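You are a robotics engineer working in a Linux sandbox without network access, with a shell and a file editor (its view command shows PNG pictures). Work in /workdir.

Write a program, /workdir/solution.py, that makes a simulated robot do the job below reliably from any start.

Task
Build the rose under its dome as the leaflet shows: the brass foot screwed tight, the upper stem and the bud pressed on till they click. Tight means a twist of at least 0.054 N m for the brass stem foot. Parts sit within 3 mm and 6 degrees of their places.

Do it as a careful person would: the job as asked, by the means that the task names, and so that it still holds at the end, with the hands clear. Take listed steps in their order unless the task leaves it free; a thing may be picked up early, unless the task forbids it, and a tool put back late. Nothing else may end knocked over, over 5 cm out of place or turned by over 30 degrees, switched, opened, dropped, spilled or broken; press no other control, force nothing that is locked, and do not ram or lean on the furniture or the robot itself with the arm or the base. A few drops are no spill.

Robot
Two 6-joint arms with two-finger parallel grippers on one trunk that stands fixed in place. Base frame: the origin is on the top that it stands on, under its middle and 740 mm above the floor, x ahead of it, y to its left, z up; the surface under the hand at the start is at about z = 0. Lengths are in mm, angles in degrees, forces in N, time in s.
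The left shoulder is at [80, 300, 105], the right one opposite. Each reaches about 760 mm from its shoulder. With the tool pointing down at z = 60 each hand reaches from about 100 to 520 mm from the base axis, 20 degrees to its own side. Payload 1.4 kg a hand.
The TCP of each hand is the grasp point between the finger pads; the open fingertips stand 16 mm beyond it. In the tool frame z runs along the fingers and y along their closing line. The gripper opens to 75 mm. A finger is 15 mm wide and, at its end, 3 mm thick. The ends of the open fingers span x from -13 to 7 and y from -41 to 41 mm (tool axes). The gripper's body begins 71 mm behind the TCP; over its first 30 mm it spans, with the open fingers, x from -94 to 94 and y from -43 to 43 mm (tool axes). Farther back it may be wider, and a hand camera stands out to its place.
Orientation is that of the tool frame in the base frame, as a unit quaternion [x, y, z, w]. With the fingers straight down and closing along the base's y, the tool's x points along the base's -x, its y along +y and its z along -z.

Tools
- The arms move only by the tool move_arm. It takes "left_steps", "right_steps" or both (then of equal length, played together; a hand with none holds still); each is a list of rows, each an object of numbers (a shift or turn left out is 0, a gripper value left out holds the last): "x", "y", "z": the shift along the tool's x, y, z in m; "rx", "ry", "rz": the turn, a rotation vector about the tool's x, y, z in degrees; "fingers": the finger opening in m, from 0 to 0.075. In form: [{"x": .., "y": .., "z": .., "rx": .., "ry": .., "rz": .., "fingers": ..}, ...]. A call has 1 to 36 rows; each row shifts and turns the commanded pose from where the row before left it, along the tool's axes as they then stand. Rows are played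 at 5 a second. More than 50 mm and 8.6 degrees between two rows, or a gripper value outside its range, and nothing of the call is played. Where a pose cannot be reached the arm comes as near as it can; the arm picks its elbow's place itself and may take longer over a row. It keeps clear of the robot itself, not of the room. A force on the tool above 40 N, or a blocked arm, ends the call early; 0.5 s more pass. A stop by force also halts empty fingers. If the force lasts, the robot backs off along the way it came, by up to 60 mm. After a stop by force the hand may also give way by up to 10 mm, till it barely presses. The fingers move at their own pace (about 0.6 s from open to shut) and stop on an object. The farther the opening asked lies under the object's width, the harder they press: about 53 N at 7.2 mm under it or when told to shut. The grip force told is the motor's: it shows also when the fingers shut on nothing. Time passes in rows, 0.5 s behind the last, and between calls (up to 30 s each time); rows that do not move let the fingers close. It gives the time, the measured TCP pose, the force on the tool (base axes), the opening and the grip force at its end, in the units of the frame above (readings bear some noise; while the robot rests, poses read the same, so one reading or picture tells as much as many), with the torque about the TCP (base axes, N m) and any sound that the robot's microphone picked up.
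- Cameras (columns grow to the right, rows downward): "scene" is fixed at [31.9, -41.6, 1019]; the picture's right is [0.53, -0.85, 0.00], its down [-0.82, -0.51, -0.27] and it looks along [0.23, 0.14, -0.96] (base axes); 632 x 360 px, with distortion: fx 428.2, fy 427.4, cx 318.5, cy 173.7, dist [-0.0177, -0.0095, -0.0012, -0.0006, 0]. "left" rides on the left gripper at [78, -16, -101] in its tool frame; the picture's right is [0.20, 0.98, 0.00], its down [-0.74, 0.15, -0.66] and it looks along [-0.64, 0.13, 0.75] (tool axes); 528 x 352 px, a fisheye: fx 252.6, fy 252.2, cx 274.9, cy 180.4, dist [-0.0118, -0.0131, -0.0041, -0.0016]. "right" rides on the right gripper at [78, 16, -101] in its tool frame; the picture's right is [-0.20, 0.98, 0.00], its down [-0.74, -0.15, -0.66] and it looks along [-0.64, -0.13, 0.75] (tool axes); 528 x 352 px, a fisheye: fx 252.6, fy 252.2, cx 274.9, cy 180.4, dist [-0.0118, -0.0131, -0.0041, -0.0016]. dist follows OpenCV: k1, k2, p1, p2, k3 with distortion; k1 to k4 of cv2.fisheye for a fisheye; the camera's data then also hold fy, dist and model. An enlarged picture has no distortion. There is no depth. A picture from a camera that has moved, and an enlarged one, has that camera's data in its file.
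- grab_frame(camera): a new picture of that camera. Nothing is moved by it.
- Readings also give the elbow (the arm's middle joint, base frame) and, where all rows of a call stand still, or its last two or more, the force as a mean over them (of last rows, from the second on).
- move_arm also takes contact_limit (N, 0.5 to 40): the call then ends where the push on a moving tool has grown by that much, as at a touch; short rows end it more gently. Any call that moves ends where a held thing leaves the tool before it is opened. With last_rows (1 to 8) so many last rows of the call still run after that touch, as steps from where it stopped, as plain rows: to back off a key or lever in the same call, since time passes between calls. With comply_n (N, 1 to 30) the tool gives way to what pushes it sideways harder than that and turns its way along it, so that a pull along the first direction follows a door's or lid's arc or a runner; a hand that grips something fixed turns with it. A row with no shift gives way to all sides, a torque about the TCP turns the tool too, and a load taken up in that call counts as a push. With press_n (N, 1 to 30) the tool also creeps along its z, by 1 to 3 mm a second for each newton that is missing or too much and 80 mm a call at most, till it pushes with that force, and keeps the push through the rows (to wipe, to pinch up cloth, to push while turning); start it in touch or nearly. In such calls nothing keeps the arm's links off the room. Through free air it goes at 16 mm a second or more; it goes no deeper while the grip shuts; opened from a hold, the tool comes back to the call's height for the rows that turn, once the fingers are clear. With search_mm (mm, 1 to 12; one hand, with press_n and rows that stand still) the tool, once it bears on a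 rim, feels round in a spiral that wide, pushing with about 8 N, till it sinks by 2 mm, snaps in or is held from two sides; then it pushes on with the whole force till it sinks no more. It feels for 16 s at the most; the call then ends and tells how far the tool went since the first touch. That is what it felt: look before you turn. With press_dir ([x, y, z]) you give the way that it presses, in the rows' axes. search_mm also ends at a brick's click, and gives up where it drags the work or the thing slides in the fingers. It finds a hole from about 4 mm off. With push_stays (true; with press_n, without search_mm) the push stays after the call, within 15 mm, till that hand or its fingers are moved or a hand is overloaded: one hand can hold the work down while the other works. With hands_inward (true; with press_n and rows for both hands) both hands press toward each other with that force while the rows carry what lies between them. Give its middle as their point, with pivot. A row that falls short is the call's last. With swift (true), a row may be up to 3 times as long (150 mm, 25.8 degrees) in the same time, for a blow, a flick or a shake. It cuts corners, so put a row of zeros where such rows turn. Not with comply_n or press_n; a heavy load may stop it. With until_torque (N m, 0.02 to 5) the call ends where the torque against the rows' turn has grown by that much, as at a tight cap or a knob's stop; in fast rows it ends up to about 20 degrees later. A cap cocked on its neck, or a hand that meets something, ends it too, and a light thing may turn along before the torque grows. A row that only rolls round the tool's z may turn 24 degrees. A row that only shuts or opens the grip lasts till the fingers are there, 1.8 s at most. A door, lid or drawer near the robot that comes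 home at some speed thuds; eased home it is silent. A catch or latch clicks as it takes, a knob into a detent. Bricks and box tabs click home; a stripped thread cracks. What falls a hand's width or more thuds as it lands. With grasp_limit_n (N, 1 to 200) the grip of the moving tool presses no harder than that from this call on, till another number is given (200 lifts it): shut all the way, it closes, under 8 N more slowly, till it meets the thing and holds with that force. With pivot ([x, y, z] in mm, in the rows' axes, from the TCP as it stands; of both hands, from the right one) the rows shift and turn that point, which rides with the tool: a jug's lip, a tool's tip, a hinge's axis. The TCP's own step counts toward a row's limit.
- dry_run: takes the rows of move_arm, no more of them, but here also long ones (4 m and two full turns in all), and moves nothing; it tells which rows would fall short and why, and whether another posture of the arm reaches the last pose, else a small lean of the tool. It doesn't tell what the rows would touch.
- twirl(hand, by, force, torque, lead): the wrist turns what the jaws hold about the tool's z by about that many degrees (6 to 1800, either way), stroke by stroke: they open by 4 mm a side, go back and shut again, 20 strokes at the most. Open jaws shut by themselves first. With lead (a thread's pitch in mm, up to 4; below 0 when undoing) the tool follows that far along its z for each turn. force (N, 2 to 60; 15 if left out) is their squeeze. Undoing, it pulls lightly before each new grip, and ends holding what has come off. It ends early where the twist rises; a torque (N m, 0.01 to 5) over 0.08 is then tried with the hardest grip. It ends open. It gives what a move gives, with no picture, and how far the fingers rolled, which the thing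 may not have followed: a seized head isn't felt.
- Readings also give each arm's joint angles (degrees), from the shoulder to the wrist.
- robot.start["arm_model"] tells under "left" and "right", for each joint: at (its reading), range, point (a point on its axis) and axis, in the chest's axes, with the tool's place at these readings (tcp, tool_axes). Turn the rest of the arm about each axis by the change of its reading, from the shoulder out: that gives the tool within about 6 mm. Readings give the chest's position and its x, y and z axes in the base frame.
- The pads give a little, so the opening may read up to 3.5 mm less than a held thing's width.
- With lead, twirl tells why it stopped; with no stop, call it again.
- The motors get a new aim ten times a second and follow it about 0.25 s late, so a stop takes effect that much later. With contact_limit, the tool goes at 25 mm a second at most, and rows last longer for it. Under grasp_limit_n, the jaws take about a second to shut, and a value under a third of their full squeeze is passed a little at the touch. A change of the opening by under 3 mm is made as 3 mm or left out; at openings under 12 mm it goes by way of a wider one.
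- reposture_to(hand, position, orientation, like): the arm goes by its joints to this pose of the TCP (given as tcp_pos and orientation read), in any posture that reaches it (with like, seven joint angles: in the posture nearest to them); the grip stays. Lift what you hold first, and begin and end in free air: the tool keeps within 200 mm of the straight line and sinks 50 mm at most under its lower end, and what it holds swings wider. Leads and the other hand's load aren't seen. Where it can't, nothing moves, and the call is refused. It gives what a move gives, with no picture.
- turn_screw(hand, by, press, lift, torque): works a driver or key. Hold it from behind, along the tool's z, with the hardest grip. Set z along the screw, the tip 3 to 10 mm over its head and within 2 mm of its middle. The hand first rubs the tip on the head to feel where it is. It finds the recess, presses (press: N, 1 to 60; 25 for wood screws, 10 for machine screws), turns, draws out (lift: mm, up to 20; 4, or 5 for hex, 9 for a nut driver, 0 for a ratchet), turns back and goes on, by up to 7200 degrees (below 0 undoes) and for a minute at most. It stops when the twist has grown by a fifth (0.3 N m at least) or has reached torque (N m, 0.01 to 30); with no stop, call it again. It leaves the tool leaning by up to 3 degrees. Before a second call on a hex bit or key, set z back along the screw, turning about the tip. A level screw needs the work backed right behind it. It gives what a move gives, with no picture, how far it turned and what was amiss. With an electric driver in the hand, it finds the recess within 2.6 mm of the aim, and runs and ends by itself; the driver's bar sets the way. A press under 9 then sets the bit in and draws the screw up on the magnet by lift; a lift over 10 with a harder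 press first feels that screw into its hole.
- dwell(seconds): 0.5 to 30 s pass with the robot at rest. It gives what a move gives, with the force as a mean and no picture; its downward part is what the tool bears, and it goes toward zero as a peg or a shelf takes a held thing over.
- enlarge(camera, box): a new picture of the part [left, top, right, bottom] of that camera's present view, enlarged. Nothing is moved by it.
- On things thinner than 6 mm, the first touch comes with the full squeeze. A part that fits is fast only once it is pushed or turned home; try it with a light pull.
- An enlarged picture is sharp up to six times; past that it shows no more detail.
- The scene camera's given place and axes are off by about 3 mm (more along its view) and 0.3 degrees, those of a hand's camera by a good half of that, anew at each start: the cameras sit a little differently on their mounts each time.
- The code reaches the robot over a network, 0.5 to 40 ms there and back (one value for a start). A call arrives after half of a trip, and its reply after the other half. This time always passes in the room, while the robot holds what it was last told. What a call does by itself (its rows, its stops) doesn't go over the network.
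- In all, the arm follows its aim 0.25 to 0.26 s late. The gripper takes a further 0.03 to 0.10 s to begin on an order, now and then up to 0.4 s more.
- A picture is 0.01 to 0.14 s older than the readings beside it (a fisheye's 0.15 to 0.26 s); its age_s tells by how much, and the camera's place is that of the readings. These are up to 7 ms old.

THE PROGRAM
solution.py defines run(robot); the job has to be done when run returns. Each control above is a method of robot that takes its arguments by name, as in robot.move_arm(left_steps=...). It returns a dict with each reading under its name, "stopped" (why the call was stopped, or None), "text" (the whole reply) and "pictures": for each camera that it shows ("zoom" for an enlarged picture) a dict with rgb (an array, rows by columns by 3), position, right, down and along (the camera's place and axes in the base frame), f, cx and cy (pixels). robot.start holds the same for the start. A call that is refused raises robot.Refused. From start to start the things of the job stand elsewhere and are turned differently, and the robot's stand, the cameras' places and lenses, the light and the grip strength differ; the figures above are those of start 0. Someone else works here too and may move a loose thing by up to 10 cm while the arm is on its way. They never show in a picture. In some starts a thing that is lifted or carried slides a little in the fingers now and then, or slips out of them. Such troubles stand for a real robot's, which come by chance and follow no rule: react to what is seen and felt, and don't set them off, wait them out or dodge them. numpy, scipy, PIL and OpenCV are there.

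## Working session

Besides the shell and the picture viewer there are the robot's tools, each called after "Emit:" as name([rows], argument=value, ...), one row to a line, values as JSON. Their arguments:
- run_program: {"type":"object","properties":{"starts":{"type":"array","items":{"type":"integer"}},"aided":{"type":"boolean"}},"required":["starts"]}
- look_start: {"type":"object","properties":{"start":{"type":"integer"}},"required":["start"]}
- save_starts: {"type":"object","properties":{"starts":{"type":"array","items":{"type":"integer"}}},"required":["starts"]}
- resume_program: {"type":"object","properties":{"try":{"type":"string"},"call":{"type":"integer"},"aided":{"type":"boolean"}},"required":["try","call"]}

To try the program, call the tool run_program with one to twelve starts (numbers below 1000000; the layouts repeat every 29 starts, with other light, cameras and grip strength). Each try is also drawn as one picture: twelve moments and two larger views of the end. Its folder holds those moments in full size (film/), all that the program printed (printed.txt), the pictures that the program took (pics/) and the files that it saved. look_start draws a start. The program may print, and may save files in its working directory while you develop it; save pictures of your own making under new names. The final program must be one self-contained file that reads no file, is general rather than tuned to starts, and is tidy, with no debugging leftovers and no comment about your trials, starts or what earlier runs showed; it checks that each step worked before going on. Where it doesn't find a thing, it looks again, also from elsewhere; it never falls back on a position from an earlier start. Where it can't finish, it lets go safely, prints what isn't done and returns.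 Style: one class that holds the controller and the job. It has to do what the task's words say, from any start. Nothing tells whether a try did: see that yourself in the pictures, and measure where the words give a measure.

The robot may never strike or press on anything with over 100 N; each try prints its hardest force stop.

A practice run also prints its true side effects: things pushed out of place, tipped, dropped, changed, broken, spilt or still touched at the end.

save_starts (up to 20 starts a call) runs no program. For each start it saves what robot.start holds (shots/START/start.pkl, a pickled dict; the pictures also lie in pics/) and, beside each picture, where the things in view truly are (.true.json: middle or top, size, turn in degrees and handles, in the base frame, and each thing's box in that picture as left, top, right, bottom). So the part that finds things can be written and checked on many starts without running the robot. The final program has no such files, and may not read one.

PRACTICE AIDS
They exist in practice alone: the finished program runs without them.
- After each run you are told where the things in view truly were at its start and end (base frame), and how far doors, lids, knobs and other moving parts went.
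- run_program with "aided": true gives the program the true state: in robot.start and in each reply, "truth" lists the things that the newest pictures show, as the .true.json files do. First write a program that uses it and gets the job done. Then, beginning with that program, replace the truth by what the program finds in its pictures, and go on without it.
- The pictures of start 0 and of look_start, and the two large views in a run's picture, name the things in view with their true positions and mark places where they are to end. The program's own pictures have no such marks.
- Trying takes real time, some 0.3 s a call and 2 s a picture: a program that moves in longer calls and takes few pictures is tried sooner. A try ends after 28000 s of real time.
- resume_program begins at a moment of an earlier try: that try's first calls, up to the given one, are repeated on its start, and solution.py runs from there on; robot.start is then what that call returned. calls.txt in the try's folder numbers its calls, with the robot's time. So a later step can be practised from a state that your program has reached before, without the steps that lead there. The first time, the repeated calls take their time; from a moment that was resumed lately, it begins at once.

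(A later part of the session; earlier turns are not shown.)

```bash
cd /workdir; cat src/a_geometry.py src/b_parts.py
```

```text
"""Builds the rose under its dome with two soft arms, guided by their hand cameras.

Lengths are in mm, angles in degrees, forces in N; poses are 4 x 4 matrices in the base frame.
The arms calibrate themselves on the plinth. Every part is modelled as a solid of revolution
whose outline is fitted to enlarged pictures, on the table and again in the hand.
"""
from types import SimpleNamespace

import cv2
import numpy as np
from scipy.optimize import least_squares
from scipy.sparse.csgraph import dijkstra
from scipy.spatial.transform import Rotation

HANDS = ('left', 'right')
SIDE = {'left': -1, 'right': 1}
UP = np.array([0., 0., 1.])
DOWNWARD = np.diag([-1., 1., -1.])

# The arm: joint ranges, and how each joint gives way.
LOWER = np.array([-148, -88, 28, -88, 14, -118.])
UPPER = np.array([173, 118, 175, 88, 166, 118.])
FRICTION = np.array([0.6, 0.6, 1.05, 1.3, 1., 0.8])
SCATTER = np.array([0.1, 0.25, 0.25, 0.14, 0.1, 0.12])
BACKLASH = np.array([0.19, 0.06, 0.06, 0.11, 0.1, 0.])
STIFFNESS = np.array([80., 80., 80., 10., 10., 10.])
LEVERS = np.array([5.5, 6., 5.5, 4., 3., 1.6])
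WRIST_TO_TCP = np.array([44., 0., 166.3])
TOOL_AT_ZERO = np.array([[0., 0., 1.], [0., 1., 0.], [-1., 0., 0.]])

# A finger, slice by slice from its tip: z, x of its back, x of its front, thickness.
FINGER = np.array([(16, -5, 7, 3), (4, -14, 7, 6), (-9, -24, 7, 10), (-20, -33, 7, 13), (-30, -42, 7, 17),
                   (-43, -58, 7, 22), (-51, -77, 7, 26), (-60, -94, 7, 29), (-75, -94, 7, 29)], float)


def unit(v):
    v = np.asarray(v, float)
    return v / (np.linalg.norm(v, axis=-1, keepdims=True) + 1e-12)


def norm(v):
    return np.linalg.norm(v, axis=-1)


def turn(axis, angle):
    """Rotation matrices about the x, y or z axis (0, 1, 2)."""
    a = np.radians(angle)
    i, j = (axis + 1) % 3, (axis + 2) % 3
    R = np.zeros(np.shape(a) + (3, 3))
    R[..., axis, axis] = 1
    R[..., i, i] = R[..., j, j] = np.cos(a)
    R[..., j, i] = np.sin(a)
    R[..., i, j] = -np.sin(a)
    return R


def rotation(vector):
    return Rotation.from_rotvec(vector, degrees=True).as_matrix()


def rotvec(R):
    return Rotation.from_matrix(R).as_rotvec(degrees=True)


def angle_between(a, b):
    return np.degrees(np.arccos(np.clip((unit(a) * unit(b)).sum(-1), -1, 1)))


def swing(a, b):
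    """The smallest rotation that takes direction a to direction b."""
    return rotation(unit(np.cross(a, b)) * angle_between(a, b))


def pose(R=None, p=(0, 0, 0)):
    R, p = np.eye(3) if R is None else np.asarray(R), np.asarray(p, float)
    T = np.zeros(np.broadcast_shapes(R.shape[:-2], p.shape[:-1]) + (4, 4))
    T[..., :3, :3], T[..., :3, 3], T[..., 3, 3] = R, p, 1
    return T


def axis_pose(axis, p):
    """A pose at p whose z lies along the axis."""
    z = unit(axis)
    x = unit(np.cross([0, 1, 0] if abs(z[1]) < 0.9 else [1, 0, 0], z))
    return pose(np.c_[x, np.cross(z, x), z], p)


def inverse(T):
    return np.linalg.inv(T)


def apply(T, points):
    return np.asarray(points, float) @ np.swapaxes(T[..., :3, :3], -1, -2) + (
        T[..., None, :3, 3] if np.ndim(points) > 1 else T[..., :3, 3])


def shifted(T, by):
    return pose(None, by) @ T


def grid(*values):
    """All combinations of the values, one flat array for each."""
    return [g.ravel() for g in np.meshgrid(*[np.asarray(v, float) for v in values], indexing='ij')]


def arm_base(hand):
    return np.array([60., -300. * SIDE[hand], 105.])


def chain(hand, q):
    """Tool pose for joint angles q, with shoulder, elbow, forearm end, wrist and wrist motor."""
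    q, side = np.moveaxis(np.asarray(q, float), -1, 0), SIDE[hand]
    R = turn(2, side * q[0])
    shoulder = arm_base(hand) + R @ [20., 0, 0]
    R = R @ turn(1, q[1])
    elbow = shoulder + R @ [0, 0, 264.]
    R = R @ turn(1, q[2] - 90)
    forearm = elbow + R @ [245., 0, 60]
    R = R @ turn(1, q[3])
    wrist = forearm + R @ [74.1, 0, 0]
    motor = wrist + R @ [0, 0, 62.]
    R = R @ turn(2, -side * (q[4] - 90)) @ turn(0, side * q[5]) @ TOOL_AT_ZERO
    return pose(R, wrist + R @ WRIST_TO_TCP), (shoulder, elbow, forearm, wrist, motor)


def forward(hand, q):
    return chain(hand, q)[0]


def solve_joints(hand, T):
    """Joint angles for tool poses; NaN where the arm is too short."""
    side, R = SIDE[hand], T[..., :3, :3]
    w = T[..., :3, 3] - R @ WRIST_TO_TCP - arm_base(hand)
    heading = np.degrees(np.arctan2(w[..., 1], w[..., 0]))
    M = turn(2, -heading) @ R @ TOOL_AT_ZERO.T
    yaw = np.degrees(np.arcsin(np.clip(M[..., 1, 0], -1, 1)))
    pitch = np.arctan2(-M[..., 2, 0], M[..., 0, 0])
    pitch = np.where(pitch < -2.1, pitch + 2 * np.pi, pitch)
    roll = np.degrees(np.arctan2(-M[..., 1, 2], M[..., 1, 1]))
    u = np.hypot(w[..., 0], w[..., 1]) - 20 - 74.1 * np.cos(pitch)
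    v = w[..., 2] + 74.1 * np.sin(pitch)
    length = np.hypot(245, 60)
    c = (u * u + v * v - 264 ** 2 - length ** 2) / (2 * 264 * length)
    bend = np.arccos(np.where(abs(c) < 0.98, c, np.nan))
    lift = np.degrees(np.arctan2(u, v) - np.arctan2(length * np.sin(bend), 264 + length * c))
    elbow = np.degrees(bend + np.arctan2(60, 245))
    wrist = np.degrees(pitch) - (lift + elbow - 90)
    return np.stack([side * heading, lift, elbow, wrist, 90 - side * yaw, side * roll], -1)


def jacobian(hand, q):
    """Shift (mm) and turn (degrees) of the tool for one degree of each joint."""
    T, U = forward(hand, q), forward(hand, q + 0.01 * np.eye(6))
    return np.c_[U[:, :3, 3] - T[:3, 3], rotvec(U[:, :3, :3] @ T[:3, :3].T)].T / 0.01


def weight_torques(hand, q):
    """Roughly what the arm's own weight puts on shoulder, elbow and wrist (N m)."""
    T, (shoulder, elbow, forearm, wrist, _) = chain(hand, q)
    out = unit((shoulder - arm_base(hand)))
    masses = [(1.4, (shoulder + elbow) / 2), (1., (elbow + forearm) / 2), (1.4, wrist + 35 * T[..., :3, 2])]
    return np.stack([sum(m * ((p - joint) * out).sum(-1) for m, p in masses[k:]) * 0.00981
                     for k, joint in enumerate((shoulder, elbow, forearm))], -1)


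def lag_terms(hand, q, directions):
    """What a joint's lag behind its command depends on: its direction, and the weight it bears."""
    load = weight_torques(hand, q) @ np.eye(6)[1:4]
    return np.stack([directions, directions * abs(load), load, np.ones(6)], -1)


def yielding(hand, q, force, point):
    """How far the commands must lead the joints for a point of the tool to push with a force."""
    J = jacobian(hand, q)
    lever = forward(hand, q)[:3, :3] @ point
    torques = np.degrees(J[:3].T @ force) / 1000 + J[3:].T @ np.cross(lever, force) / 1000
    return np.degrees(torques / STIFFNESS)


def finger_points(opening):
    """Points on both fingers in the tool frame: [finger, slice, point, xyz]."""
    z, back, front, thick = FINGER.T
    xs = [(front, 0), (front, 1), ((front + back) / 2, 0), ((front + back) / 2, 1), (back, 0), (back, 0.7)]
    return np.array([np.stack([np.c_[x, s * (opening / 2 + k * thick), z] for x, k in xs], 1) for s in (-1, 1)])


def arm_spheres(hand, q, opening):
    """Centres and radii of spheres that cover the hand and the arm, and how many are the hand's."""
    T, (shoulder, elbow, forearm, wrist, motor) = chain(hand, q)
    fingers = finger_points(opening).reshape(-1, 3)
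    body = [(x, y, -82, 14) for x in (-82, -44, -6) for y in (-36, 0, 36)]
    body += [(-44, 0, -115, 32), (-44, 0, -145, 32), (15, 0, -118, 9), (40, 8 * SIDE[hand], -116, 9),
             (62, 12 * SIDE[hand], -114, 9), (86, 17 * SIDE[hand], -110, 21)]
    local = np.r_[np.c_[fingers, np.zeros(len(fingers))], body]
    links = [(wrist, 36), (motor, 40), (forearm, 42)]
    links += [(forearm + (elbow - forearm) * t, 45) for t in (0.2, 0.4, 0.6, 0.8, 1)]
    links += [(elbow + (shoulder - elbow) * t, 42) for t in (0.2, 0.4, 0.6, 0.8, 1)]
    centres = np.concatenate([apply(T, local[:, :3]), np.stack([p for p, _ in links], -2)], -2)
    return centres, np.r_[local[:, 3], [r for _, r in links]], len(local)


def box_distance(points, T, half):
    d = abs((points - T[:3, 3]) @ T[:3, :3]) - half
    return norm(np.maximum(d, 0)) + np.minimum(d.max(-1), 0)


def cylinder_distance(points, T, radius, bottom, top):
    v = points - T[:3, 3]
    height = v @ T[:3, 2]
    out = np.sqrt(np.maximum((v * v).sum(-1) - height ** 2, 0)) - radius
    up = np.maximum(bottom - height, height - top)
    return np.hypot(np.maximum(out, 0), np.maximum(up, 0)) + np.minimum(np.maximum(out, up), 0)


def between(A, B, fractions):
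    """Poses on the straight line from A to B."""
    t = np.asarray(fractions, float)[:, None]
    return pose(rotation(t * rotvec(B[:3, :3] @ A[:3, :3].T)) @ A[:3, :3], A[:3, 3] + t * (B[:3, 3] - A[:3, 3]))


def subdivide(corners, step):
    """Joint angles along a polygon, at most step degrees apart."""
    pieces = [np.linspace(a, b, 2 + int(abs(b - a).max() / step))[1:] for a, b in zip(corners, corners[1:])]
    return np.concatenate([corners[:1]] + pieces)


def eased(count):
    """Fractions of a way that begins and ends gently."""
    t = np.arange(1, count + 1) / count
    return t - np.sin(2 * np.pi * t) / 7


AREA = ((60., 580.), (-520., 600.))
BOARD_TOP = 9.
AMPLE = 14.
BOARD_HALF = np.array([135., 310., BOARD_TOP])
LEAFLET_HALF = np.array([40., 225., 160.])


def part(title, profile, **details):
    """A part as a solid of revolution: (radius, height) from the middle of its foot to its top."""
    profile = np.array(profile, float)
    return SimpleNamespace(title=title, profile=profile, radius=profile[:, 0].max(), height=profile[:, 1].max(),
                           middle=profile[:, 1].max() / 2, **details)


SOCKET = [(0, 8), (2.8, 8), (2.8, 1.9), (4.7, 0), (7, 0), (7, 10.5)]

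# hull: cylinders (radius, bottom, top). seat: height on the plinth. entry: how far above its seat it first
# meets what it goes on. grip: height on the part, depth along the fingers, width, opening and force.
PARTS = {
    'plinth': part('plinth', [
        (0, 0.5), (61.5, 0.5), (63, 2), (63, 9.8), (62.5, 11.4), (61.2, 12.9), (59.2, 14), (56.6, 14.7), (53.7, 15),
        (48, 15), (48, 19.9), (45.4, 23.1), (7.4, 23.1), (7.4, 35), (6.4, 36), (2.8, 36), (2.8, 43.4), (1.8, 45),
        (0, 45)], hull=[(63, 0, 15), (48, 15, 23), (8, 23, 45)], seat=0),
    'moss': part('moss ring', [(8.4, 0), (27.5, 0), (29, 4), (27.6, 9), (21.4, 11.8), (8.4, 12), (8.4, 0)],
                 hull=[(29, 0, 12)], seat=23.1, entry=22, grip=(6, 13, 57, 72, 6), weight=0.1, tilts=(0, 6, 12)),
    'foot': part('brass foot', [
        (0, 8), (3.2, 8), (3.2, 2), (4.6, 0), (9.7, 0), (9.7, 15.5), (8.9, 15.5), (6, 19.1), (3.5, 19.1), (3.5, 33.1),
        (6.1, 35.1), (6.1, 36.2), (3.3, 36.2), (3.3, 46.7), (2.2, 46.7), (2.2, 53.2), (1, 56.1), (0, 56.1)],
        hull=[(10, 0, 19), (6, 19, 37), (3.5, 37, 56)], seat=36, entry=9, grip=(9, 12.3, 19, 34, 20), weight=0.3, tilts=(0, 6, 12), lying=97.5),
    'leaf': part('leaf trio', [(3.7, 0), (7.4, 0), (7.4, 9.4), (6.9, 10.1), (3.7, 10.1), (3.7, 0)],
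                 hull=[(7.5, 0, 10), (41, 3, 14)], seat=72.2, entry=20, grip=(8, 13.5, 15, 22, 10), weight=0.05, tilts=(0, 6, 12, 18)),
    'stem': part('upper stem', SOCKET + [
        (6.4, 11.1), (3.6, 11.1), (3.6, 15.1), (8.5, 19.1), (8.5, 28.3), (3.4, 28.3), (3.4, 34.8), (2.3, 34.8),
        (2.3, 41.1), (1.3, 43.6), (0, 43.6)],
        hull=[(8.5, 0, 28), (3.5, 28, 44)], seat=82.7, entry=9.5, grip=(23.5, 12.3, 17, 32, 30), weight=0.05, tilts=(6, 0, 12, 18, 24), lying=86.),
    'cup': part('petal cup', [
        (3.7, 0), (9, 0), (16.8, 3), (22, 7), (26.9, 13), (30.4, 20), (32.5, 25), (31.5, 25), (23.9, 13), (13.8, 3),
        (7, 2), (7, 5.8), (3.7, 5.8), (3.7, 0)],
        hull=[(18, 0, 6), (30, 6, 27)], seat=111, entry=15.5, grip=(25, 6, 56, 75, 6), weight=0.1, tilts=(0, 6, 12, 18, 24, 30)),
    'bud': part('bud', SOCKET + [(12.1, 13), (15.9, 17), (17.8, 22), (19, 28), (18.2, 34.8), (12.8, 40), (0, 40)],
                hull=[(7, 0, 11), (19, 11, 41)], seat=117.5, entry=9, grip=(29, 9, 37, 54, 15), weight=0.15, tilts=(18, 12, 24, 30, 36)),
    'dome': part('dome', [
        (49.5, 0), (51.8, 0), (51.8, 4.8), (51.4, 4.8), (51.4, 114), (49.7, 124.4), (44.6, 133.9), (36.4, 142.1),
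        (25.7, 148.4), (15.9, 151.8), (10.9, 152.9), (5.9, 157), (5.9, 162), (12, 166), (12, 176), (6.5, 180.4),
        (0, 181)], hull=[(53, 0, 134), (38, 134, 154), (12, 154, 181)], seat=15, entry=8,
        grip=(171, 6, 24, 44, 200), weight=1., tilts=(45, 37, 53, 61, 69)),
}


def leaflet_pose(x, y, yaw):
    """The pose of a box behind the leaflet's face, from the middle of its lower edge."""
    return pose(turn(2, yaw) @ turn(1, 26.8), [x, y, 0]) @ pose(None, [LEAFLET_HALF[0], 0, LEAFLET_HALF[2] - 15])


def grasp_pose(name, tilt, spin=0.):
    """The tool in a part's frame; a positive tilt lowers the camera beside the part."""
    height, depth = PARTS[name].grip[:2]
    R = turn(2, spin) @ turn(1, -np.asarray(tilt, float)) @ DOWNWARD
    return pose(R, height * UP - R @ [1, 0, depth])


def assembly(names):
    """The plinth with these parts on it, as one solid."""
    pieces = [PARTS[name].profile + [0, PARTS[name].seat] for name in ['plinth', *names]]
    a, b = np.concatenate([p[:-1] for p in pieces]), np.concatenate([p[1:] for p in pieces])
    levels = np.unique(a[:, 1].round(3))
    heights = (levels[:, None] + [-1e-3, 1e-3]).ravel()
    t = (heights[:, None] - a[:, 1]) / (b[:, 1] - a[:, 1] + 1e-9)
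    radii = np.where((t >= 0) & (t <= 1), a[:, 0] + t * (b[:, 0] - a[:, 0]), 0).max(1)
    outer = np.c_[radii, np.repeat(levels, 2)].astype(np.float32)
    return part('plinth', cv2.approxPolyDP(outer, 0.08, False)[:, 0])


def resting(name, spot, yaw, tilt):
    """Poses of a part that touches the floor, its foot over the spot, leaning toward yaw; x then points down."""
    r, h = PARTS[name].profile.T
    a = np.radians(np.asarray(tilt, float))[..., None]
    return pose(turn(2, yaw) @ turn(1, tilt), spot + (r * np.sin(a) - h * np.cos(a)).max(-1)[..., None] * UP)


def tilt_of(T):
    return angle_between(T[:3, 2], UP)


def heading_of(v):
    return np.degrees(np.arctan2(v[..., 1], v[..., 0]))
```

```bash
cd /workdir; cat src/c_vision.py
```

```text
def contour(profile, eye, step):
    """Edges of a solid of revolution that show from the eye: points, tangents, normals, is-silhouette."""
    profile = np.asarray(profile, float)
    d = np.diff(profile, axis=0)
    normal = unit(np.c_[d[:, 1], -d[:, 0]])
    distance, heading, rows = np.hypot(eye[0], eye[1]) + 1e-9, np.arctan2(eye[1], eye[0]), []
    for i, ((r, h), (nr, nz)) in enumerate(zip(profile, normal)):
        grazing = (r - nz * (eye[2] - h) / nr) / distance if abs(nr) > 1e-6 else 2
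        if abs(grazing) < 1:
            n = max(1, round(norm(d[i]) / step))
            side = profile[i] + np.outer((np.arange(n) + 0.5) / n, d[i])
            for a in (np.arccos(grazing), -np.arccos(grazing)):
                rows.append(np.c_[side, np.tile([a, -nz, nr, 0, nr, nz, 1], (n, 1))])
        if i and r > 0:
            n = max(8, int(2 * np.pi * r / step))
            a = (np.arange(n) + 0.5) * 2 * np.pi / n
            before, after = [m[0] * (distance * np.cos(a) - r) + m[1] * (eye[2] - h) > 0 for m in normal[i - 1:i + 1]]
            rim = (before != after) & (d[i - 1, 0] * d[i, 1] > d[i - 1, 1] * d[i, 0])
            crease = before & after & (normal[i - 1] @ normal[i] < 0.9)
            mean = unit(normal[i - 1] + normal[i])
            rows.append(np.c_[np.tile([r, h], (n, 1)), a, np.tile([0, 0, 1, *mean], (n, 1)), rim][rim | crease])
    r, h, a, tr, tz, ta, nr, nz, rim = np.concatenate(rows).T
    c, s = np.cos(a + heading), np.sin(a + heading)
    points = np.c_[r * c, r * s, h]
    seen = ~hidden(profile, points, eye)
    tangents, normals = np.c_[tr * c - ta * s, tr * s + ta * c, tz], np.c_[nr * c, nr * s, nz]
    return points[seen], tangents[seen], normals[seen], rim[seen] > 0


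def hidden(profile, points, eye):
    """Which points the solid of revolution hides from the eye."""
    profile = np.asarray(profile, float)
    span = max(np.ptp(profile[:, 1]), 2 * profile[:, 0].max())
    along = points[:, None] + unit(eye - points)[:, None] * (span * np.linspace(0.08, 1, 40) ** 2)[:, None]
    r, h = np.hypot(along[..., 0], along[..., 1]), along[..., 2]
    inside = np.zeros(r.shape, bool)
    for (r0, h0), (r1, h1) in zip(profile, profile[1:]):
        if h0 != h1:
            t = (h - h0) / (h1 - h0)
            inside ^= (t >= 0) & (t < 1) & (r < r0 + t * (r1 - r0) - 0.05 * np.sign(h1 - h0))
    return inside.any(1)


def project(view, points):
    """Pixels of points of the base frame, in a pinhole or a fisheye picture."""
    X = (points - view.pose[:3, 3]) @ view.pose[:3, :3]
    if view.dist is None:
        scale = 1 / np.maximum(X[..., 2], 1)
    else:
        r = np.hypot(X[..., 0], X[..., 1]) + 1e-9
        a = np.arctan2(r, X[..., 2])
        scale = a * np.polyval([*view.dist[::-1], 1], np.minimum(a, 1.4) ** 2) / r
    return view.centre + view.f * X[..., :2] * scale[..., None]


def sample(image, pixels, outside=0):
    pixels = np.clip(pixels, -9999, 9999).astype(np.float32)
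    return cv2.remap(image, pixels[..., 0], pixels[..., 1], cv2.INTER_LINEAR, borderValue=outside)


def visible(view, pixels):
    return sample(view.free, pixels[None])[0] > 0.99 if len(pixels) else np.zeros(0, bool)


def cover(view, points, rim=2):
    """Marks what the hull of the points hides in the picture."""
    ahead = (points - view.pose[:3, 3]) @ view.pose[:3, 2] > 5
    if ahead.sum() > 2:
        hull = cv2.convexHull(np.clip(project(view, points[ahead]), -9999, 9999).astype(np.int32))
        cv2.fillConvexPoly(view.free, hull, 0)
        cv2.polylines(view.free, [hull], True, 0, 2 * rim + 1)


def mask_fingers(view, tool, opening):
    for finger in finger_points(opening):
        for k in range(len(finger) - 1):
            cover(view, apply(tool, finger[k:k + 2].reshape(-1, 3)), 2 + int(view.f / 120))
    if view.dist is not None:
        v, u = np.indices(view.free.shape)
        view.free[(v > 265) | (np.hypot(u - view.centre[0], v - view.centre[1]) > view.f)] = 0


def outline(view, shape, T, spacing):
    """The edges of a shape at pose T: points, their pixels, outward directions there, is-silhouette."""
    eye = apply(inverse(T), view.pose[:3, 3])
    step = spacing * norm(eye - [0, 0, shape.middle]) / view.f
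    points, tangents, normals, rim = contour(shape.profile, eye, step)
    points, tangents, normals = apply(T, points), tangents @ T[:3, :3].T, normals @ T[:3, :3].T
    pixels = project(view, points)
    across = unit(project(view, points + 0.05 * tangents) - pixels)[:, ::-1] * [1, -1]
    across *= np.where(((project(view, points + 0.05 * normals) - pixels) * across).sum(1) < 0, -1, 1)[:, None]
    return points, pixels, across, rim


def edge_maps(image, free, blur=1.5):
    """How clearly each pixel lies on an edge, for eight directions."""
    gx, gy = cv2.Sobel(image, cv2.CV_32F, 1, 0) / 8, cv2.Sobel(image, cv2.CV_32F, 0, 1) / 8
    xx, xy, yy = [(a * b).sum(2) for a, b in ((gx, gx), (gx, gy), (gy, gy))]
    maps = []
    for a in np.arange(8) * np.pi / 8:
        c, s = np.cos(a), np.sin(a)
        share = (c * c * xx + 2 * c * s * xy + s * s * yy) / (xx + yy + 0.01)
        maps.append(cv2.GaussianBlur((share ** 4).astype(np.float32), (0, 0), blur))
    maps = np.array(maps)
    return (maps - maps.mean()) * (free > 0.99)


def edge_votes(maps, pixels, across, reach):
    """Mean edge strength under an outline for every second shift within reach."""
    direction = np.round(np.arctan2(across[:, 1], across[:, 0]) * 8 / np.pi).astype(int) % 8
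    votes = np.zeros((reach + 1, reach + 1), np.float32)
    for (u, v), k in zip(np.round(pixels).astype(int) - reach, direction):
        i, j = max(0, (1 - v) // 2), max(0, (1 - u) // 2)
        if i <= reach and j <= reach:
            patch = maps[k, v + 2 * i:v + 2 * reach + 1:2, u + 2 * j:u + 2 * reach + 1:2]
            votes[i:i + patch.shape[0], j:j + patch.shape[1]] += patch
    return votes / max(len(pixels), 1)


def search(view, shape, guesses, reach, keep):
    """Shifts each guessed pose across the picture; gives the poses that lie best on edges."""
    if view.edges is None:
        view.edges = edge_maps(view.image, view.free)
    found = []
    for T in guesses:
        depth = (apply(T, [0, 0, shape.middle]) - view.pose[:3, 3]) @ view.pose[:3, 2]
        span = int(np.clip(reach * view.f / depth, 2, 160))
        _, pixels, across, _ = outline(view, shape, T, 5)
        votes = edge_votes(view.edges, pixels, across, span)
        v, u = np.nonzero(votes == cv2.dilate(votes, np.ones((5, 5))))
        for k in np.argsort(-votes[v, u])[:keep]:
            by = np.array([2 * u[k] - span, 2 * v[k] - span]) * depth / view.f
            found.append((votes[v[k], u[k]], shifted(T, view.pose[:3, :2] @ by)))
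    return [T for _, T in sorted(found, key=lambda item: -item[0])[:keep]]


def edges_near(image, pixels, across, reach):
    """Offsets and strengths of the edges met on a short line across each outline point."""
    steps = np.arange(-reach - 1, reach + 1.01, 0.5)
    lines = pixels[:, None] + steps[:, None] * across[:, None]
    aside = (across[:, ::-1] * [-1, 1])[:, None]
    values = sum(sample(image, lines + k * aside) for k in (-1.5, 0, 1.5)) / 3
    slope = norm(values[:, 2:] - values[:, :-2])
    a, b, c = slope[:, :-2], slope[:, 1:-1], slope[:, 2:]
    offsets = steps[2:-2] + np.clip(0.25 * (a - c) / np.minimum(a - 2 * b + c, -1e-9), -0.5, 0.5)
    return offsets, np.where((b >= a) & (b > c), b * b / (b * b + 0.25 ** 2), 0)


def refine(views, shape, T, prior, spread, widths=(5, 3, 2, 1.2, 0.8, 0.8)):
    """Pulls the outline onto the edges of the pictures, held by a prior pose and its covariance.

    Gives the pose, the share of the outline that found an edge, and the covariance."""
    centre, firmness = np.array([0, 0, shape.middle]), inverse(spread)
    for width in widths:
        middle, parts = apply(T, centre), []
        for view in views:
            points, pixels, across, _ = outline(view, shape, T, 3)
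            seen = visible(view, pixels)
            if seen.sum() >= 12:
                points, pixels, across = points[seen], pixels[seen], across[seen]
                slope = np.stack([((project(view, points + 0.01 * e) - pixels) * across).sum(1) / 0.01
                                  for e in np.eye(3)], 1)
                parts.append((np.c_[slope, np.radians(np.cross(points - middle, slope))],
                              *edges_near(view.image, pixels, across, int(2.5 * width + 2))))
        if not parts:
            return SimpleNamespace(pose=T, quality=0, spread=spread)
        J, offsets, strengths = map(np.concatenate, zip(*parts))
        pull = firmness @ np.r_[apply(prior, centre) - middle, rotvec(prior[:3, :3] @ T[:3, :3].T)]
        x = np.zeros(6)
        for _ in range(5):
            match = strengths * np.exp(-0.5 * ((offsets - (J @ x)[:, None]) / width) ** 2)
            total = match.sum(1)
            weight = total / (total + 0.15) * np.minimum(total, 1) / (1.5 * max(width, 1)) ** 2
            H = J.T @ (J * weight[:, None]) + firmness
            x = np.linalg.solve(H, J.T @ (weight * (match * offsets).sum(1) / (total + 1e-9)) + pull)
        R = rotation(x[3:]) @ T[:3, :3]
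        T = pose(R, middle + x[:3] - R @ centre)
    return SimpleNamespace(pose=T, quality=match.max(1).mean(), spread=inverse(H))


def covariance(across, along, tilt, spin=1., R=np.eye(3)):
    """Spread of a pose: shifts across and along the z of the frame R, turns off and about it."""
    A = np.kron(np.eye(2), R) * [across, across, along, tilt, tilt, spin]
    return A @ A.T


def locate(view, shape, guesses, spread, reach, keep=3):
    """The best fit of a shape within reach of the guessed poses."""
    fits = [refine([view], shape, T, T, spread) for T in search(view, shape, guesses, reach, keep)]
    return max(fits, key=lambda fit: fit.quality)


def top_view(view, height, cell=2.):
    """The picture as a map of the level plane at that height (rows along y, columns along x), and its free part."""
    x, y = np.meshgrid(np.arange(*AREA[0], cell), np.arange(*AREA[1], cell))
    pixels = project(view, np.dstack([x, y, np.full(x.shape, height)]))
    return sample(view.image, pixels), sample(view.free, pixels)


def map_peaks(score, count, gap, cell=2.):
    """Places (x, y) of the highest peaks of a map, at least gap apart."""
    score, places = score.astype(np.float32), []
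    for _ in range(count):
        v, u = np.unravel_index(score.argmax(), score.shape)
        places.append(np.array([AREA[0][0] + cell * u, AREA[1][0] + cell * v]))
        cv2.circle(score, (int(u), int(v)), int(gap / cell), -1e9, -1)
    return places


def outline_votes(maps, points, directions, cell=2.):
    """Mean edge strength under a flat outline, for each cell of the map as its origin."""
    steps = np.round(points / cell).astype(int)
    pad, (rows, columns) = abs(steps).max(), maps.shape[1:]
    padded = np.pad(maps, ((0, 0), (pad, pad), (pad, pad)))
    return sum(padded[round(a / 22.5) % 8, v:v + rows, u:u + columns]
               for (u, v), a in zip(steps + pad, directions)) / len(steps)


def ring_votes(maps, radius):
    a = np.arange(48) * 7.5
    return outline_votes(maps, radius * turn(2, a)[:, :2, 0], a)
```

```bash
cd /workdir; cat src/d_motion.py src/e_look.py
```

```text
class RoseBuilder:
    """Controller and job. A step that goes wrong raises RuntimeError and is tried again."""

    def __init__(self, robot):
        self.robot = robot
        self.readings = {key: value for key, value in robot.start.items() if key != 'pictures'}
        self.read = {hand: self.joint_readings(hand) for hand in HANDS}
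        self.aim = {hand: None for hand in HANDS}
        self.drag = {hand: np.c_[FRICTION, 0.15 * np.eye(6)[1], -0.07 * np.eye(6)[1], np.zeros(6)] for hand in HANDS}
        self.doubt = {hand: np.tile(np.diag([0.25, 0.04, 0.04, 0.1]) ** 2, (6, 1, 1)) for hand in HANDS}
        self.biased = {hand: np.zeros(6) for hand in HANDS}
        self.errors = {hand: np.zeros(15) for hand in HANDS}
        self.mount = {hand: self.picture_mount(hand, robot.start['pictures'][hand]) for hand in HANDS}
        self.lens = {hand: self.picture_view(robot.start['pictures'][hand], np.eye(4)) for hand in HANDS}
        self.resting = {hand: True for hand in HANDS}
        self.held = {hand: None for hand in HANDS}
        self.things = {}
        self.built = []
        self.sightings = []
        self.spot = 0
        self.board = self.leaflet = None
        self.explored = False
        self.random = np.random.default_rng(0)

    # ---- Readings ----

    def call(self, tool, **arguments):
        reply = getattr(self.robot, tool)(**arguments)
        self.readings.update({key: value for key, value in reply.items() if key != 'pictures'})
        if 'left_tcp_pos' in reply:
            self.read = {hand: self.joint_readings(hand) for hand in HANDS}
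        return reply

    def joint_readings(self, hand):
        """Joint angles that agree best with the rounded angles and the rounded tool pose."""
        q = np.delete(np.array(self.readings[hand + '_joint angles'], float), 2)
        T, J = forward(hand, q), jacobian(hand, q)
        R = Rotation.from_quat(self.readings[hand + '_orientation']).as_matrix()
        miss = np.r_[self.readings[hand + '_tcp_pos'] - T[:3, 3], rotvec(R @ T[:3, :3].T)]
        weight = np.array([0.4, 0.4, 0.4, 0.6, 0.6, 0.6])
        return q + np.linalg.lstsq(np.r_[J * weight[:, None], np.eye(6)], np.r_[miss * weight, np.zeros(6)], None)[0]

    def opening(self, hand):
        return self.readings[hand + '_grip_width']

    def links(self, hand):
        """Joint angles behind the gears' backlash."""
        lag = 0 if self.aim[hand] is None else self.aim[hand] - self.read[hand]
        return self.read[hand] - BACKLASH * np.clip(2 * lag / FRICTION, -1, 1)

    @staticmethod
    def deviation(hand, q, errors):
        """How far the true joint angles lie from the read ones: offsets, and bending under the arm's weight."""
        bend = weight_torques(hand, q) * errors[12:]
        return errors[:6] + bend @ np.eye(6)[1:4]

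    def joints(self, hand):
        q = self.links(hand)
        return q + self.deviation(hand, q, self.errors[hand])

    def as_read(self, hand, q):
        errors = self.errors[hand]
        return q - self.deviation(hand, q - errors[:6], errors)

    def tool(self, hand):
        return forward(hand, self.joints(hand))

    # ---- Obstacles ----

    def floor_height(self, points):
        if self.board is None:
            return np.full(np.shape(points)[:-1], BOARD_TOP)
        return np.where(box_distance(np.asarray(points) * [1, 1, 0], self.board, BOARD_HALF) <= 0, BOARD_TOP, 0.)

    def distances(self, points, ignore=()):
        """How far the points are from the room and from the parts on the table."""
        x, y, z = np.moveaxis(points, -1, 0)
        gaps = [z - (BOARD_TOP if self.board is None else 0), np.hypot(x, y) - np.where(z < 110, 52, 35),
                y + 570, 660 - y, 640 - x]
        gaps += [np.maximum(np.hypot(*np.moveaxis(points - arm_base(hand), -1, 0)[:2]) - 75, z - 12) for hand in HANDS]
        if self.board is not None:
            gaps.append(box_distance(points, self.board, BOARD_HALF))
        if self.leaflet is not None:
            gaps.append(box_distance(points, self.leaflet, LEAFLET_HALF))
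        if not self.explored:
            gaps.append(box_distance(points, pose(None, [450, 0, 0]), [300, 600, 200]))
        for name, T in self.things.items():
            if name not in ignore:
                gaps += [cylinder_distance(points, T, *cylinder) for cylinder in PARTS[name].hull]
        return np.min(gaps, 0)

    def spheres(self, hand, q, opening, load):
        """Spheres round the arm and round its load, which is a part's name and its pose in the tool."""
        centres, radii, in_hand = arm_spheres(hand, q, opening)
        if load:
            ring = np.c_[np.cos(np.arange(8) * np.pi / 4), np.sin(np.arange(8) * np.pi / 4)]
            skin = np.concatenate([np.c_[r * ring, np.full(8, h)] for r, bottom, top in PARTS[load[0]].hull
                                   for h in np.linspace(bottom, top, 2 + int((top - bottom) / 30))])
            centres = np.concatenate([apply(forward(hand, q), apply(load[1], skin)), centres], -2)
            radii, in_hand = np.r_[np.zeros(len(skin)), radii], in_hand + len(skin)
        return centres, radii, in_hand

    def clearance(self, hand, q, opening=None, ignore=(), load=True, both=True, guided=False):
        """The least gap round the arm for each row of joint angles. Fingertips guided by sight need less."""
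        opening = self.opening(hand) if opening is None else opening
        centres, radii, in_hand = self.spheres(hand, q, opening, self.held[hand] if load is True else load)
        away = norm(centres[:, :-3] - forward(hand, q)[:, None, :3, 3])
        gaps = self.distances(centres[:, :-3], ignore) - radii[:-3] - np.clip(away / 25 - 4, 0, 8)
        if guided:
            gaps *= np.interp(away, [25, 60, 140], [10, 3, 1.5])
        own = np.minimum(cylinder_distance(centres[:, :in_hand], pose(None, arm_base(hand)), 60, -105, 45),
                         norm(centres[:, :in_hand, None] - centres[:, None, -5:-1]).min(-1) - 50) - radii[:in_hand]
        least = np.minimum(gaps.min(1), own.min(1))
        if both:
            other = HANDS[hand == 'left']
            theirs, their_radii, _ = self.spheres(other, self.joints(other), self.opening(other), self.held[other])
            a, b = [(r > 0) | (np.arange(len(r)) % 5 == 0) for r in (radii, their_radii)]
            mine = centres[:, a]
            squares = (mine ** 2).sum(-1)[..., None] - 2 * mine @ theirs[b].T + (theirs[b] ** 2).sum(-1)
            apart = np.sqrt(np.maximum(squares, 0)) - radii[a, None] - their_radii[b]
            least = np.minimum(least, apart.min((1, 2)) - 25)
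        return least

    def joint_margin(self, hand, q):
        """Degrees left to the nearest joint limit or singular posture, for true joint angles."""
        read = q - self.errors[hand][:6]
        heading = turn(2, SIDE[hand] * read[..., 0])[..., 0]
        outreach = ((chain(hand, read)[1][3] - arm_base(hand)) * heading).sum(-1)
        margin = np.minimum(np.minimum(read - LOWER, UPPER - read).min(-1), (outreach - 65) / 4)
        return np.nan_to_num(margin, nan=-99)

    def room(self, hand, poses, margin=3.5, **options):
        """Joint angles and clearance for tool poses; the clearance is -99 out of reach."""
        q = solve_joints(hand, poses)
        gap = np.full(len(q), -99.)
        within = np.flatnonzero(self.joint_margin(hand, q) > margin)
        for start in range(0, len(within), 400):
            some = within[start:start + 400]
            gap[some] = self.clearance(hand, q[some], **options)
        return q, gap

    def route(self, hand, goal, margin=16):
        """Corners of a short, free way in joint space, or None."""
        ends = np.array([self.joints(hand), goal])
        end_gaps, slack = self.clearance(hand, ends), min(3, self.joint_margin(hand, ends).min() - 2)

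        def free(q):
            needed = (end_gaps - 1 + 0.15 * norm((q[:, None] - ends) * LEVERS)).min(1)
            return (self.clearance(hand, q) > np.minimum(needed, margin)) & (self.joint_margin(hand, q) > slack)

        if free(subdivide(ends, 1.5)).all():
            return ends
        lifts = np.array([[0, -a, b, 0, 0, 0] for a, b in ((5, 0), (12, 0), (12, -8), (24, 0), (24, 12), (35, 8))])
        bases = ends[0] + np.linspace(0, 1, 4)[:, None] * (ends[1] - ends[0])
        nodes = np.r_[ends, (bases[:, None] + lifts).reshape(-1, 6)]
        for scatter in (8, 16, 28):
            extra = bases[self.random.integers(4, size=50)] + lifts[self.random.integers(6, size=50)]
            nodes = np.r_[nodes, extra + self.random.normal(0, scatter, (50, 6))]
            nodes = np.r_[ends, nodes[2:][free(nodes[2:])]]
            cost, checked = norm((nodes[:, None] - nodes) * LEVERS) + 15, set()
            for _ in range(150):
                length, before = dijkstra(cost, indices=1, return_predecessors=True)
                if length[0] > 1e5:
                    break
                way = [0]
                while way[-1] != 1:
                    way.append(before[way[-1]])
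                for a, b in zip(way, way[1:]):
                    if (a, b) not in checked and not free(subdivide(nodes[[a, b]], 1.5)).all():
                        cost[a, b] = cost[b, a] = 1e6
                        break
                    checked.add((a, b))
                else:
                    return nodes[way]
        return None

    # ---- Motion ----

    def anchor(self, hand, q=None):
        """Rows are relative; this makes the commanded pose a known one, by default the one that is read."""
        q = np.clip(self.read[hand] if q is None else q, LOWER + 0.5, UPPER - 0.5)
        T = forward(hand, q)
        self.call('reposture_to', hand=hand, position=T[:3, 3].tolist(), like=np.insert(q, 2, 0).tolist(),
                  orientation=Rotation.from_matrix(T[:3, :3]).as_quat().tolist())
        self.aim[hand], self.resting[hand] = q, False

    def play(self, hand, aims, opening=None, **options):
        """Sends commanded joint angles, a row for each; gives the text of the replies."""
        steps, text = [], ''
        for last, aim in zip([self.aim[hand], *aims], aims):
            count = 1 + int(max(norm((aim - last) * LEVERS) / 45, abs(aim - last)[3:].max() / 7))
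            while True:
                T = forward(hand, np.linspace(last, aim, count + 1))
                D = inverse(T[:-1]) @ T[1:]
                if norm(D[:, :3, 3]).max() < 48 and norm(rotvec(D[:, :3, :3])).max() < 8.4:
                    break
                count += 1
            steps += np.c_[D[:, :3, 3] / 1000, rotvec(D[:, :3, :3])].tolist()
        rows = [dict(zip(('x', 'y', 'z', 'rx', 'ry', 'rz'), step)) for step in steps]
        if opening is not None:
            rows[0]['fingers'] = float(np.clip(opening, 0, 75)) / 1000
        self.aim[hand], self.resting[hand] = np.array(aims[-1]), False
        for start in range(0, len(rows), 36):
            reply = self.call('move_arm', **{hand + '_steps': rows[start:start + 36]}, **options)
            text += reply['text']
            if reply['stopped'] or 'out of reach' in reply['text']:
                self.note('STOP', reply['stopped'], reply['text'][:300])  # dev
                self.anchor(hand)
                raise RuntimeError('the %s arm was stopped: %s' % (hand, reply['stopped'] or 'out of reach'))
        return text

    def bias(self, hand, q, push=0.):
        """The lead that carries the load's weight and makes it push down."""
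        if not self.held[hand]:
            return yielding(hand, q, -push * UP, np.array([0., 0., 16.]))
        name, grasp = self.held[hand]
        shape = PARTS[name]
        return (yielding(hand, q, shape.weight * UP, apply(grasp, [0, 0, shape.middle]))
                + yielding(hand, q, -push * UP, grasp[:3, 3]))

    def lead(self, hand, path, push=0.):
        """Commands for a path of true joint angles, each ahead by what friction holds back.

        The lead is built up gently before and eased afterwards, so that no joint is shaken loose or creeps on.
        Also gives the last direction of each joint, and the last bias."""
        last = self.links(hand)
        lag, directions, aims = self.aim[hand] - last - self.biased[hand], np.zeros(6), []
        for true in path:
            q, bias = self.as_read(hand, true), self.bias(hand, true, push)
            moving = abs(q - last) > 0.04
            directions = np.where(moving, np.sign(q - last), directions)
            terms = lag_terms(hand, q, directions) * self.drag[hand]
            needed = np.where(moving, terms.sum(1), lag)
            if not aims:
                aims += [self.aim[hand] + k * (needed - lag + bias - self.biased[hand]) for k in (0.4, 0.8)]
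            lag, last = needed, np.where(moving, q, last)
            aims.append(last + lag + bias)
        aims += [aims[-1] - k * terms[:, :2].sum(1) for k in (0, 0, 0, 0.2, 0.4)]
        return list(np.clip(aims, LOWER + 0.5, UPPER - 0.5)), directions, bias

    def follow(self, hand, path, opening=None, learn=True, push=0.):
        """Moves through true joint angles, a row for each; in free air it learns how far the joints stay behind."""
        aims, directions, self.biased[hand] = self.lead(hand, path, push)
        text = self.play(hand, aims, opening)
        self.resting[hand] = True
        if learn:
            terms = lag_terms(hand, self.links(hand), directions) * abs(directions)[:, None]
            lag = aims[-3] - self.links(hand) - self.biased[hand]
            surprise = np.clip(lag - (terms * self.drag[hand]).sum(1), -0.8, 0.8)
            P = self.doubt[hand] + np.diag([0.03, 0.003, 0.003, 0.03]) ** 2
            spread = np.einsum('jab,jb->ja', P, terms)
            gain = spread / ((spread * terms).sum(1) + (0.15 if len(path) < 6 else 0.3) ** 2)[:, None]
            self.drag[hand] = self.drag[hand] + gain * surprise[:, None]
            self.doubt[hand] = P - gain[:, :, None] * spread[:, None]
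        return text

    def travel(self, hand, goal, opening=None):
        """Goes round all obstacles to these joint angles."""
        corners = self.route(hand, goal)
        if corners is None:
            raise RuntimeError('no free way for the %s arm' % hand)
        self.run_route(hand, corners, opening)

    def run_route(self, hand, corners, opening=None):
        """Moves from corner to corner, gently at each."""
        path, stride = [], 16 if self.held[hand] else 24
        for a, b in zip(corners, corners[1:]):
            count = 3 + int(max(norm((b - a) * LEVERS) / stride, abs(b - a).max() / 4.4))
            path += list(a + (b - a) * eased(count)[:, None])
        self.follow(hand, path, opening)

    def line(self, hand, goal, stride):
        """True joint angles that take the tool straight to a pose."""
        T = self.tool(hand)
        length = max(norm(goal[:3, 3] - T[:3, 3]), 2 * norm(rotvec(goal[:3, :3] @ T[:3, :3].T)))
        count = 1 + int(length / stride)
        path = solve_joints(hand, between(T, goal, np.arange(1, count + 1) / count))
        if self.joint_margin(hand, path).min() < -1:
            raise RuntimeError('out of reach for the %s arm' % hand)
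        return path

    def slide(self, hand, goal, stride=8, **options):
        return self.follow(hand, self.line(hand, goal, stride), **options)

    def trim(self, hand, goal, point, weights):
        """The weighted miss of a point of the tool, and the joint angles that mend it best.

        A joint either rests or slips a fair step, and each that slips brings its own scatter."""
        subsets = (np.arange(1, 64)[:, None] >> np.arange(6)) & 1
        q, T = self.joints(hand), self.tool(hand)
        miss = np.r_[apply(goal, point) - apply(T, point), rotvec(goal[:3, :3] @ T[:3, :3].T)] * weights
        J = jacobian(hand, q)
        J[:3] += np.radians(np.cross(J[3:].T, T[:3, :3] @ point)).T
        J *= np.array(weights)[:, None]
        steps = np.linalg.pinv(J * subsets[:, None]) @ miss * subsets
        steps = np.sign(steps) * np.maximum(abs(steps), 0.12) * subsets
        cost = norm(steps @ J.T - miss) ** 2 + 0.06 * subsets @ (SCATTER * norm(J.T)) ** 2
        cost += 99 * (self.joint_margin(hand, q + steps) < 1)
        return norm(miss), q + steps[cost.argmin()]

    def settle(self, hand, goal, point=(0, 0, 16), weights=(2, 2, 0.7, 0.7, 0.7, 0.15), tries=8):
        """Trims the pose till the weighted miss is under one."""
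        for _ in range(tries):
            miss, q = self.trim(hand, goal, point, weights)
            if miss < 1:
                return True
            self.follow(hand, np.linspace(self.joints(hand), q, 3)[1:])
        return False

    def relax(self, hand):
        """Takes the strain out of the joints, so that the hand stays put when it lets go."""
        self.biased[hand] = self.bias(hand, self.joints(hand))
        lag = np.clip(self.aim[hand] - self.links(hand) - self.biased[hand], -0.4 * FRICTION, 0.4 * FRICTION)
        self.play(hand, list(np.linspace(self.aim[hand], self.links(hand) + self.biased[hand] + lag, 5)[1:]))

    def grip(self, hand, opening, force=200):
        """Moves the fingers only; gives their opening."""
        self.play(hand, [self.aim[hand]] * 3, opening, grasp_limit_n=force)
        return self.opening(hand)

    # ---- Pictures ----

    def picture_mount(self, hand, picture):
        """The camera's pose in the tool, as the picture gives it."""
        R = Rotation.from_matrix(np.c_[picture['right'], picture['down'], picture['along']]).as_matrix()
        return inverse(forward(hand, self.read[hand])) @ pose(R, picture['position'])

    @staticmethod
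    def picture_view(picture, camera):
        image = cv2.GaussianBlur(np.sqrt(np.asarray(picture['rgb'], np.float32)), (0, 0), 0.8)
        free = np.zeros(image.shape[:2], np.float32)
        free[3:-3, 3:-3] = 1
        return SimpleNamespace(image=image, free=free, edges=None, pose=camera, f=picture['f'],
                               centre=np.array([picture['cx'], picture['cy']]),
                               dist=np.array(picture['dist']) if picture.get('model') == 'fisheye' else None)

    def camera(self, hand, links, errors):
        """The true pose of a hand's camera."""
        tool = forward(hand, links + self.deviation(hand, links, errors))
        return tool @ self.mount[hand] @ pose(rotation(errors[9:12]), errors[6:9])

    def come_to_rest(self, hand):
        for _ in range(4):
            before = self.read[hand]
            if self.resting[hand]:
                return
            self.call('dwell', seconds=0.5)
            self.resting[hand] = abs(self.read[hand] - before).max() < 0.15

    def take(self, hand, point=None, radius=None):
        """A picture by the hand's camera: the whole of it, or enlarged round a point."""
        self.come_to_rest(hand)
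        links = self.links(hand)
        camera = self.camera(hand, links, self.errors[hand])
        if point is None:
            picture = self.call('grab_frame', camera=hand)['pictures'][hand]
        else:
            lens = self.lens[hand]
            lens.pose = camera
            half = max(36, lens.f * np.arctan(radius / norm(point - lens.pose[:3, 3])))
            size = np.array(lens.image.shape[1::-1])
            middle = np.clip(project(lens, point), 30, size - 30)
            box = np.r_[np.maximum(middle - half, 0), np.minimum(middle + half, size)]
            picture = self.call('enlarge', camera=hand, box=[int(v) for v in box])['pictures']['zoom']
        view = self.picture_view(picture, camera)
        view.hand, view.links = hand, links
        mask_fingers(view, self.tool(hand), self.opening(hand))
        return view

    def viewpoints(self, hand, point, distance, elevation=(25, 80), count=1500, margin=15):
        """Joint angles of free poses from which the camera sees the point beyond the fingertips."""
        u = self.random.uniform(size=(7, count))
        heading = np.degrees(np.arctan2(*(point - arm_base(hand))[1::-1]))
        R = (turn(2, heading + 50 * u[0] - 25) @ turn(1, 10 - 75 * u[1]) @ turn(0, 60 * u[2] - 30) @ DOWNWARD
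             @ turn(2, 200 * u[3] - 100))
        ray = unit(np.c_[0.5 * u[4] - 0.25, -0.22 - 0.25 * u[5], np.ones(count)]) @ self.mount[hand][:3, :3].T
        seen = self.mount[hand][:3, 3] + ray * (distance[0] + (distance[1] - distance[0]) * u[6])[:, None]
        poses = pose(R, point - (R @ seen[..., None])[..., 0])
        steep = 90 - angle_between((R @ ray[..., None])[..., 0], -UP)
        q, gap = self.room(hand, poses[(steep > elevation[0]) & (steep < elevation[1])], margin=5)
        return q[gap > margin]

    def look_at(self, hand, point, distance, elevation=(25, 80), unlike=()):
        """Moves to a near viewpoint, or to one whose joint angles differ most from those given."""
        for stretch in (1, 1.3, 1.7, 2.2):
            q = self.viewpoints(hand, point, np.array(distance) * stretch, elevation)
            if len(q) > 5:
                cost = norm((q - self.joints(hand)) * LEVERS)
                if len(unlike):
                    cost = 0.02 * cost - norm((q[:, None] - np.array(unlike)) * [2, 1.5, 1.5, 1, 1, 0.6]).min(1)
                for k in np.argsort(cost)[:4]:
                    corners = self.route(hand, q[k])
                    if corners is not None:
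                        return self.run_route(hand, corners)
        raise RuntimeError('no viewpoint for the %s hand' % hand)

    # ---- Calibration ----

    def retract(self, hand):
        """From the start pose back and up, away from whatever stands ahead."""
        self.anchor(hand)
        T = self.tool(hand)
        back = shifted(T, [-55, 0, 25])
        self.slide(hand, back, 15, opening=30)
        high = pose(turn(1, -20) @ DOWNWARD, [min(back[0, 3] - 40, 270), T[1, 3], 235])
        self.slide(hand, high, 25)

    def lookout(self, hand, azimuth, pitch=20):
        """A high pose from which the camera overlooks the table; the azimuth counts inward."""
        R = turn(2, SIDE[hand] * azimuth)
        self.travel(hand, solve_joints(hand, pose(R @ turn(1, -pitch) @ DOWNWARD, arm_base(hand) + R @ [190, 0, 150])))

    def sight_plinth(self, hand, guess, reach):
        """Fits the plinth in an enlarged picture and keeps the sighting for the calibration."""
        shape = PARTS['plinth']
        view = self.take(hand, apply(guess, [0, 0, 20]), 72 + reach)
        ray = guess[:3, 3] - view.pose[:3, 3]
        guesses = [shifted(guess, k * ray) for k in ((0, -0.05, 0.05, -0.1, 0.1) if reach > 15 else (0,))]
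        fit = locate(view, shape, guesses, covariance(15, 15, 4 if reach > 15 else 1), reach, 4)
        self.show(view, [(shape, fit.pose)], 'plinth %.2f' % fit.quality)  # dev
        if fit.quality < 0.45:
            return None
        self.sightings.append(SimpleNamespace(hand=hand, links=view.links, spot=self.spot,
                                              seen=inverse(view.pose) @ fit.pose))
        return fit.pose

    def calibrate(self):
        """Finds joint offsets, camera mounts and bending such that all sightings show one level plinth."""
        spots = sorted({s.spot for s in self.sightings})
        groups = []
        for hand in HANDS:
            own = [s for s in self.sightings if s.hand == hand]
            if own:
                groups.append((hand, *[np.array(v) for v in zip(*[(s.links, s.seen, spots.index(s.spot))
                                                                  for s in own])]))
        expected = np.tile([2.5] * 6 + [1.7] * 3 + [0.25] * 3 + [0.05, 0.15, 0.25], 2)

        def misses(x):
            out = [x[:30] / expected]
            places = np.c_[x[30:].reshape(-1, 2), np.full(len(spots), BOARD_TOP + 20)]
            for hand, links, seen, spot in groups:
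                T = self.camera(hand, links, x[:30].reshape(2, 15)[HANDS.index(hand)]) @ seen
                noise = 0.25 + norm(seen[:, :3, 3])[:, None] / 600
                out.append(((T[:, :3, 3] + 20 * T[:, :3, 2] - places[spot]) / noise).ravel())
                out.append((np.degrees(T[:, :2, 2]) / 0.25).ravel())
            return np.concatenate(out)

        start = np.r_[self.errors['left'], self.errors['right'], np.tile(self.things['plinth'][:2, 3], len(spots))]
        solution = least_squares(misses, start, loss='soft_l1', f_scale=1.5)
        self.note('calibration', len(self.sightings), 'rms %.2f max %.1f' % (solution.fun[30:].std(), abs(solution.fun[30:]).max()), solution.x[:15], solution.x[15:30], solution.x[-2:], level=2)  # dev
        self.errors = dict(zip(HANDS, solution.x[:30].reshape(2, 15)))
        self.things['plinth'] = pose(None, [*solution.x[-2:], BOARD_TOP])

    def find_plinth(self, hand):
        """Looks for a large circle from ever more places, and checks it by its outline."""
        for azimuth in (45, 20, 70, 0):
            self.lookout(hand, azimuth)
            maps = edge_maps(*top_view(self.take(hand), 16))
            for place in map_peaks(np.max([ring_votes(maps, r) for r in (56, 60, 64, 68, 72)], 0), 3, 60):
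                found = self.sight_plinth(hand, pose(None, [*place, BOARD_TOP]), 35)
                if found is not None:
                    return found
        raise RuntimeError('the plinth was not found')

    def study_plinth(self, hand, count, distance):
        """Looks at the plinth from very different postures and calibrates with what was seen."""
        for _ in range(count):
            known = [s.links for s in self.sightings if s.hand == hand]
            self.look_at(hand, apply(self.things['plinth'], [0, 0, 20]), distance, unlike=known)
            if self.sight_plinth(hand, self.things['plinth'], 25 if len(known) < 4 else 10) is not None:
                self.calibrate()
```

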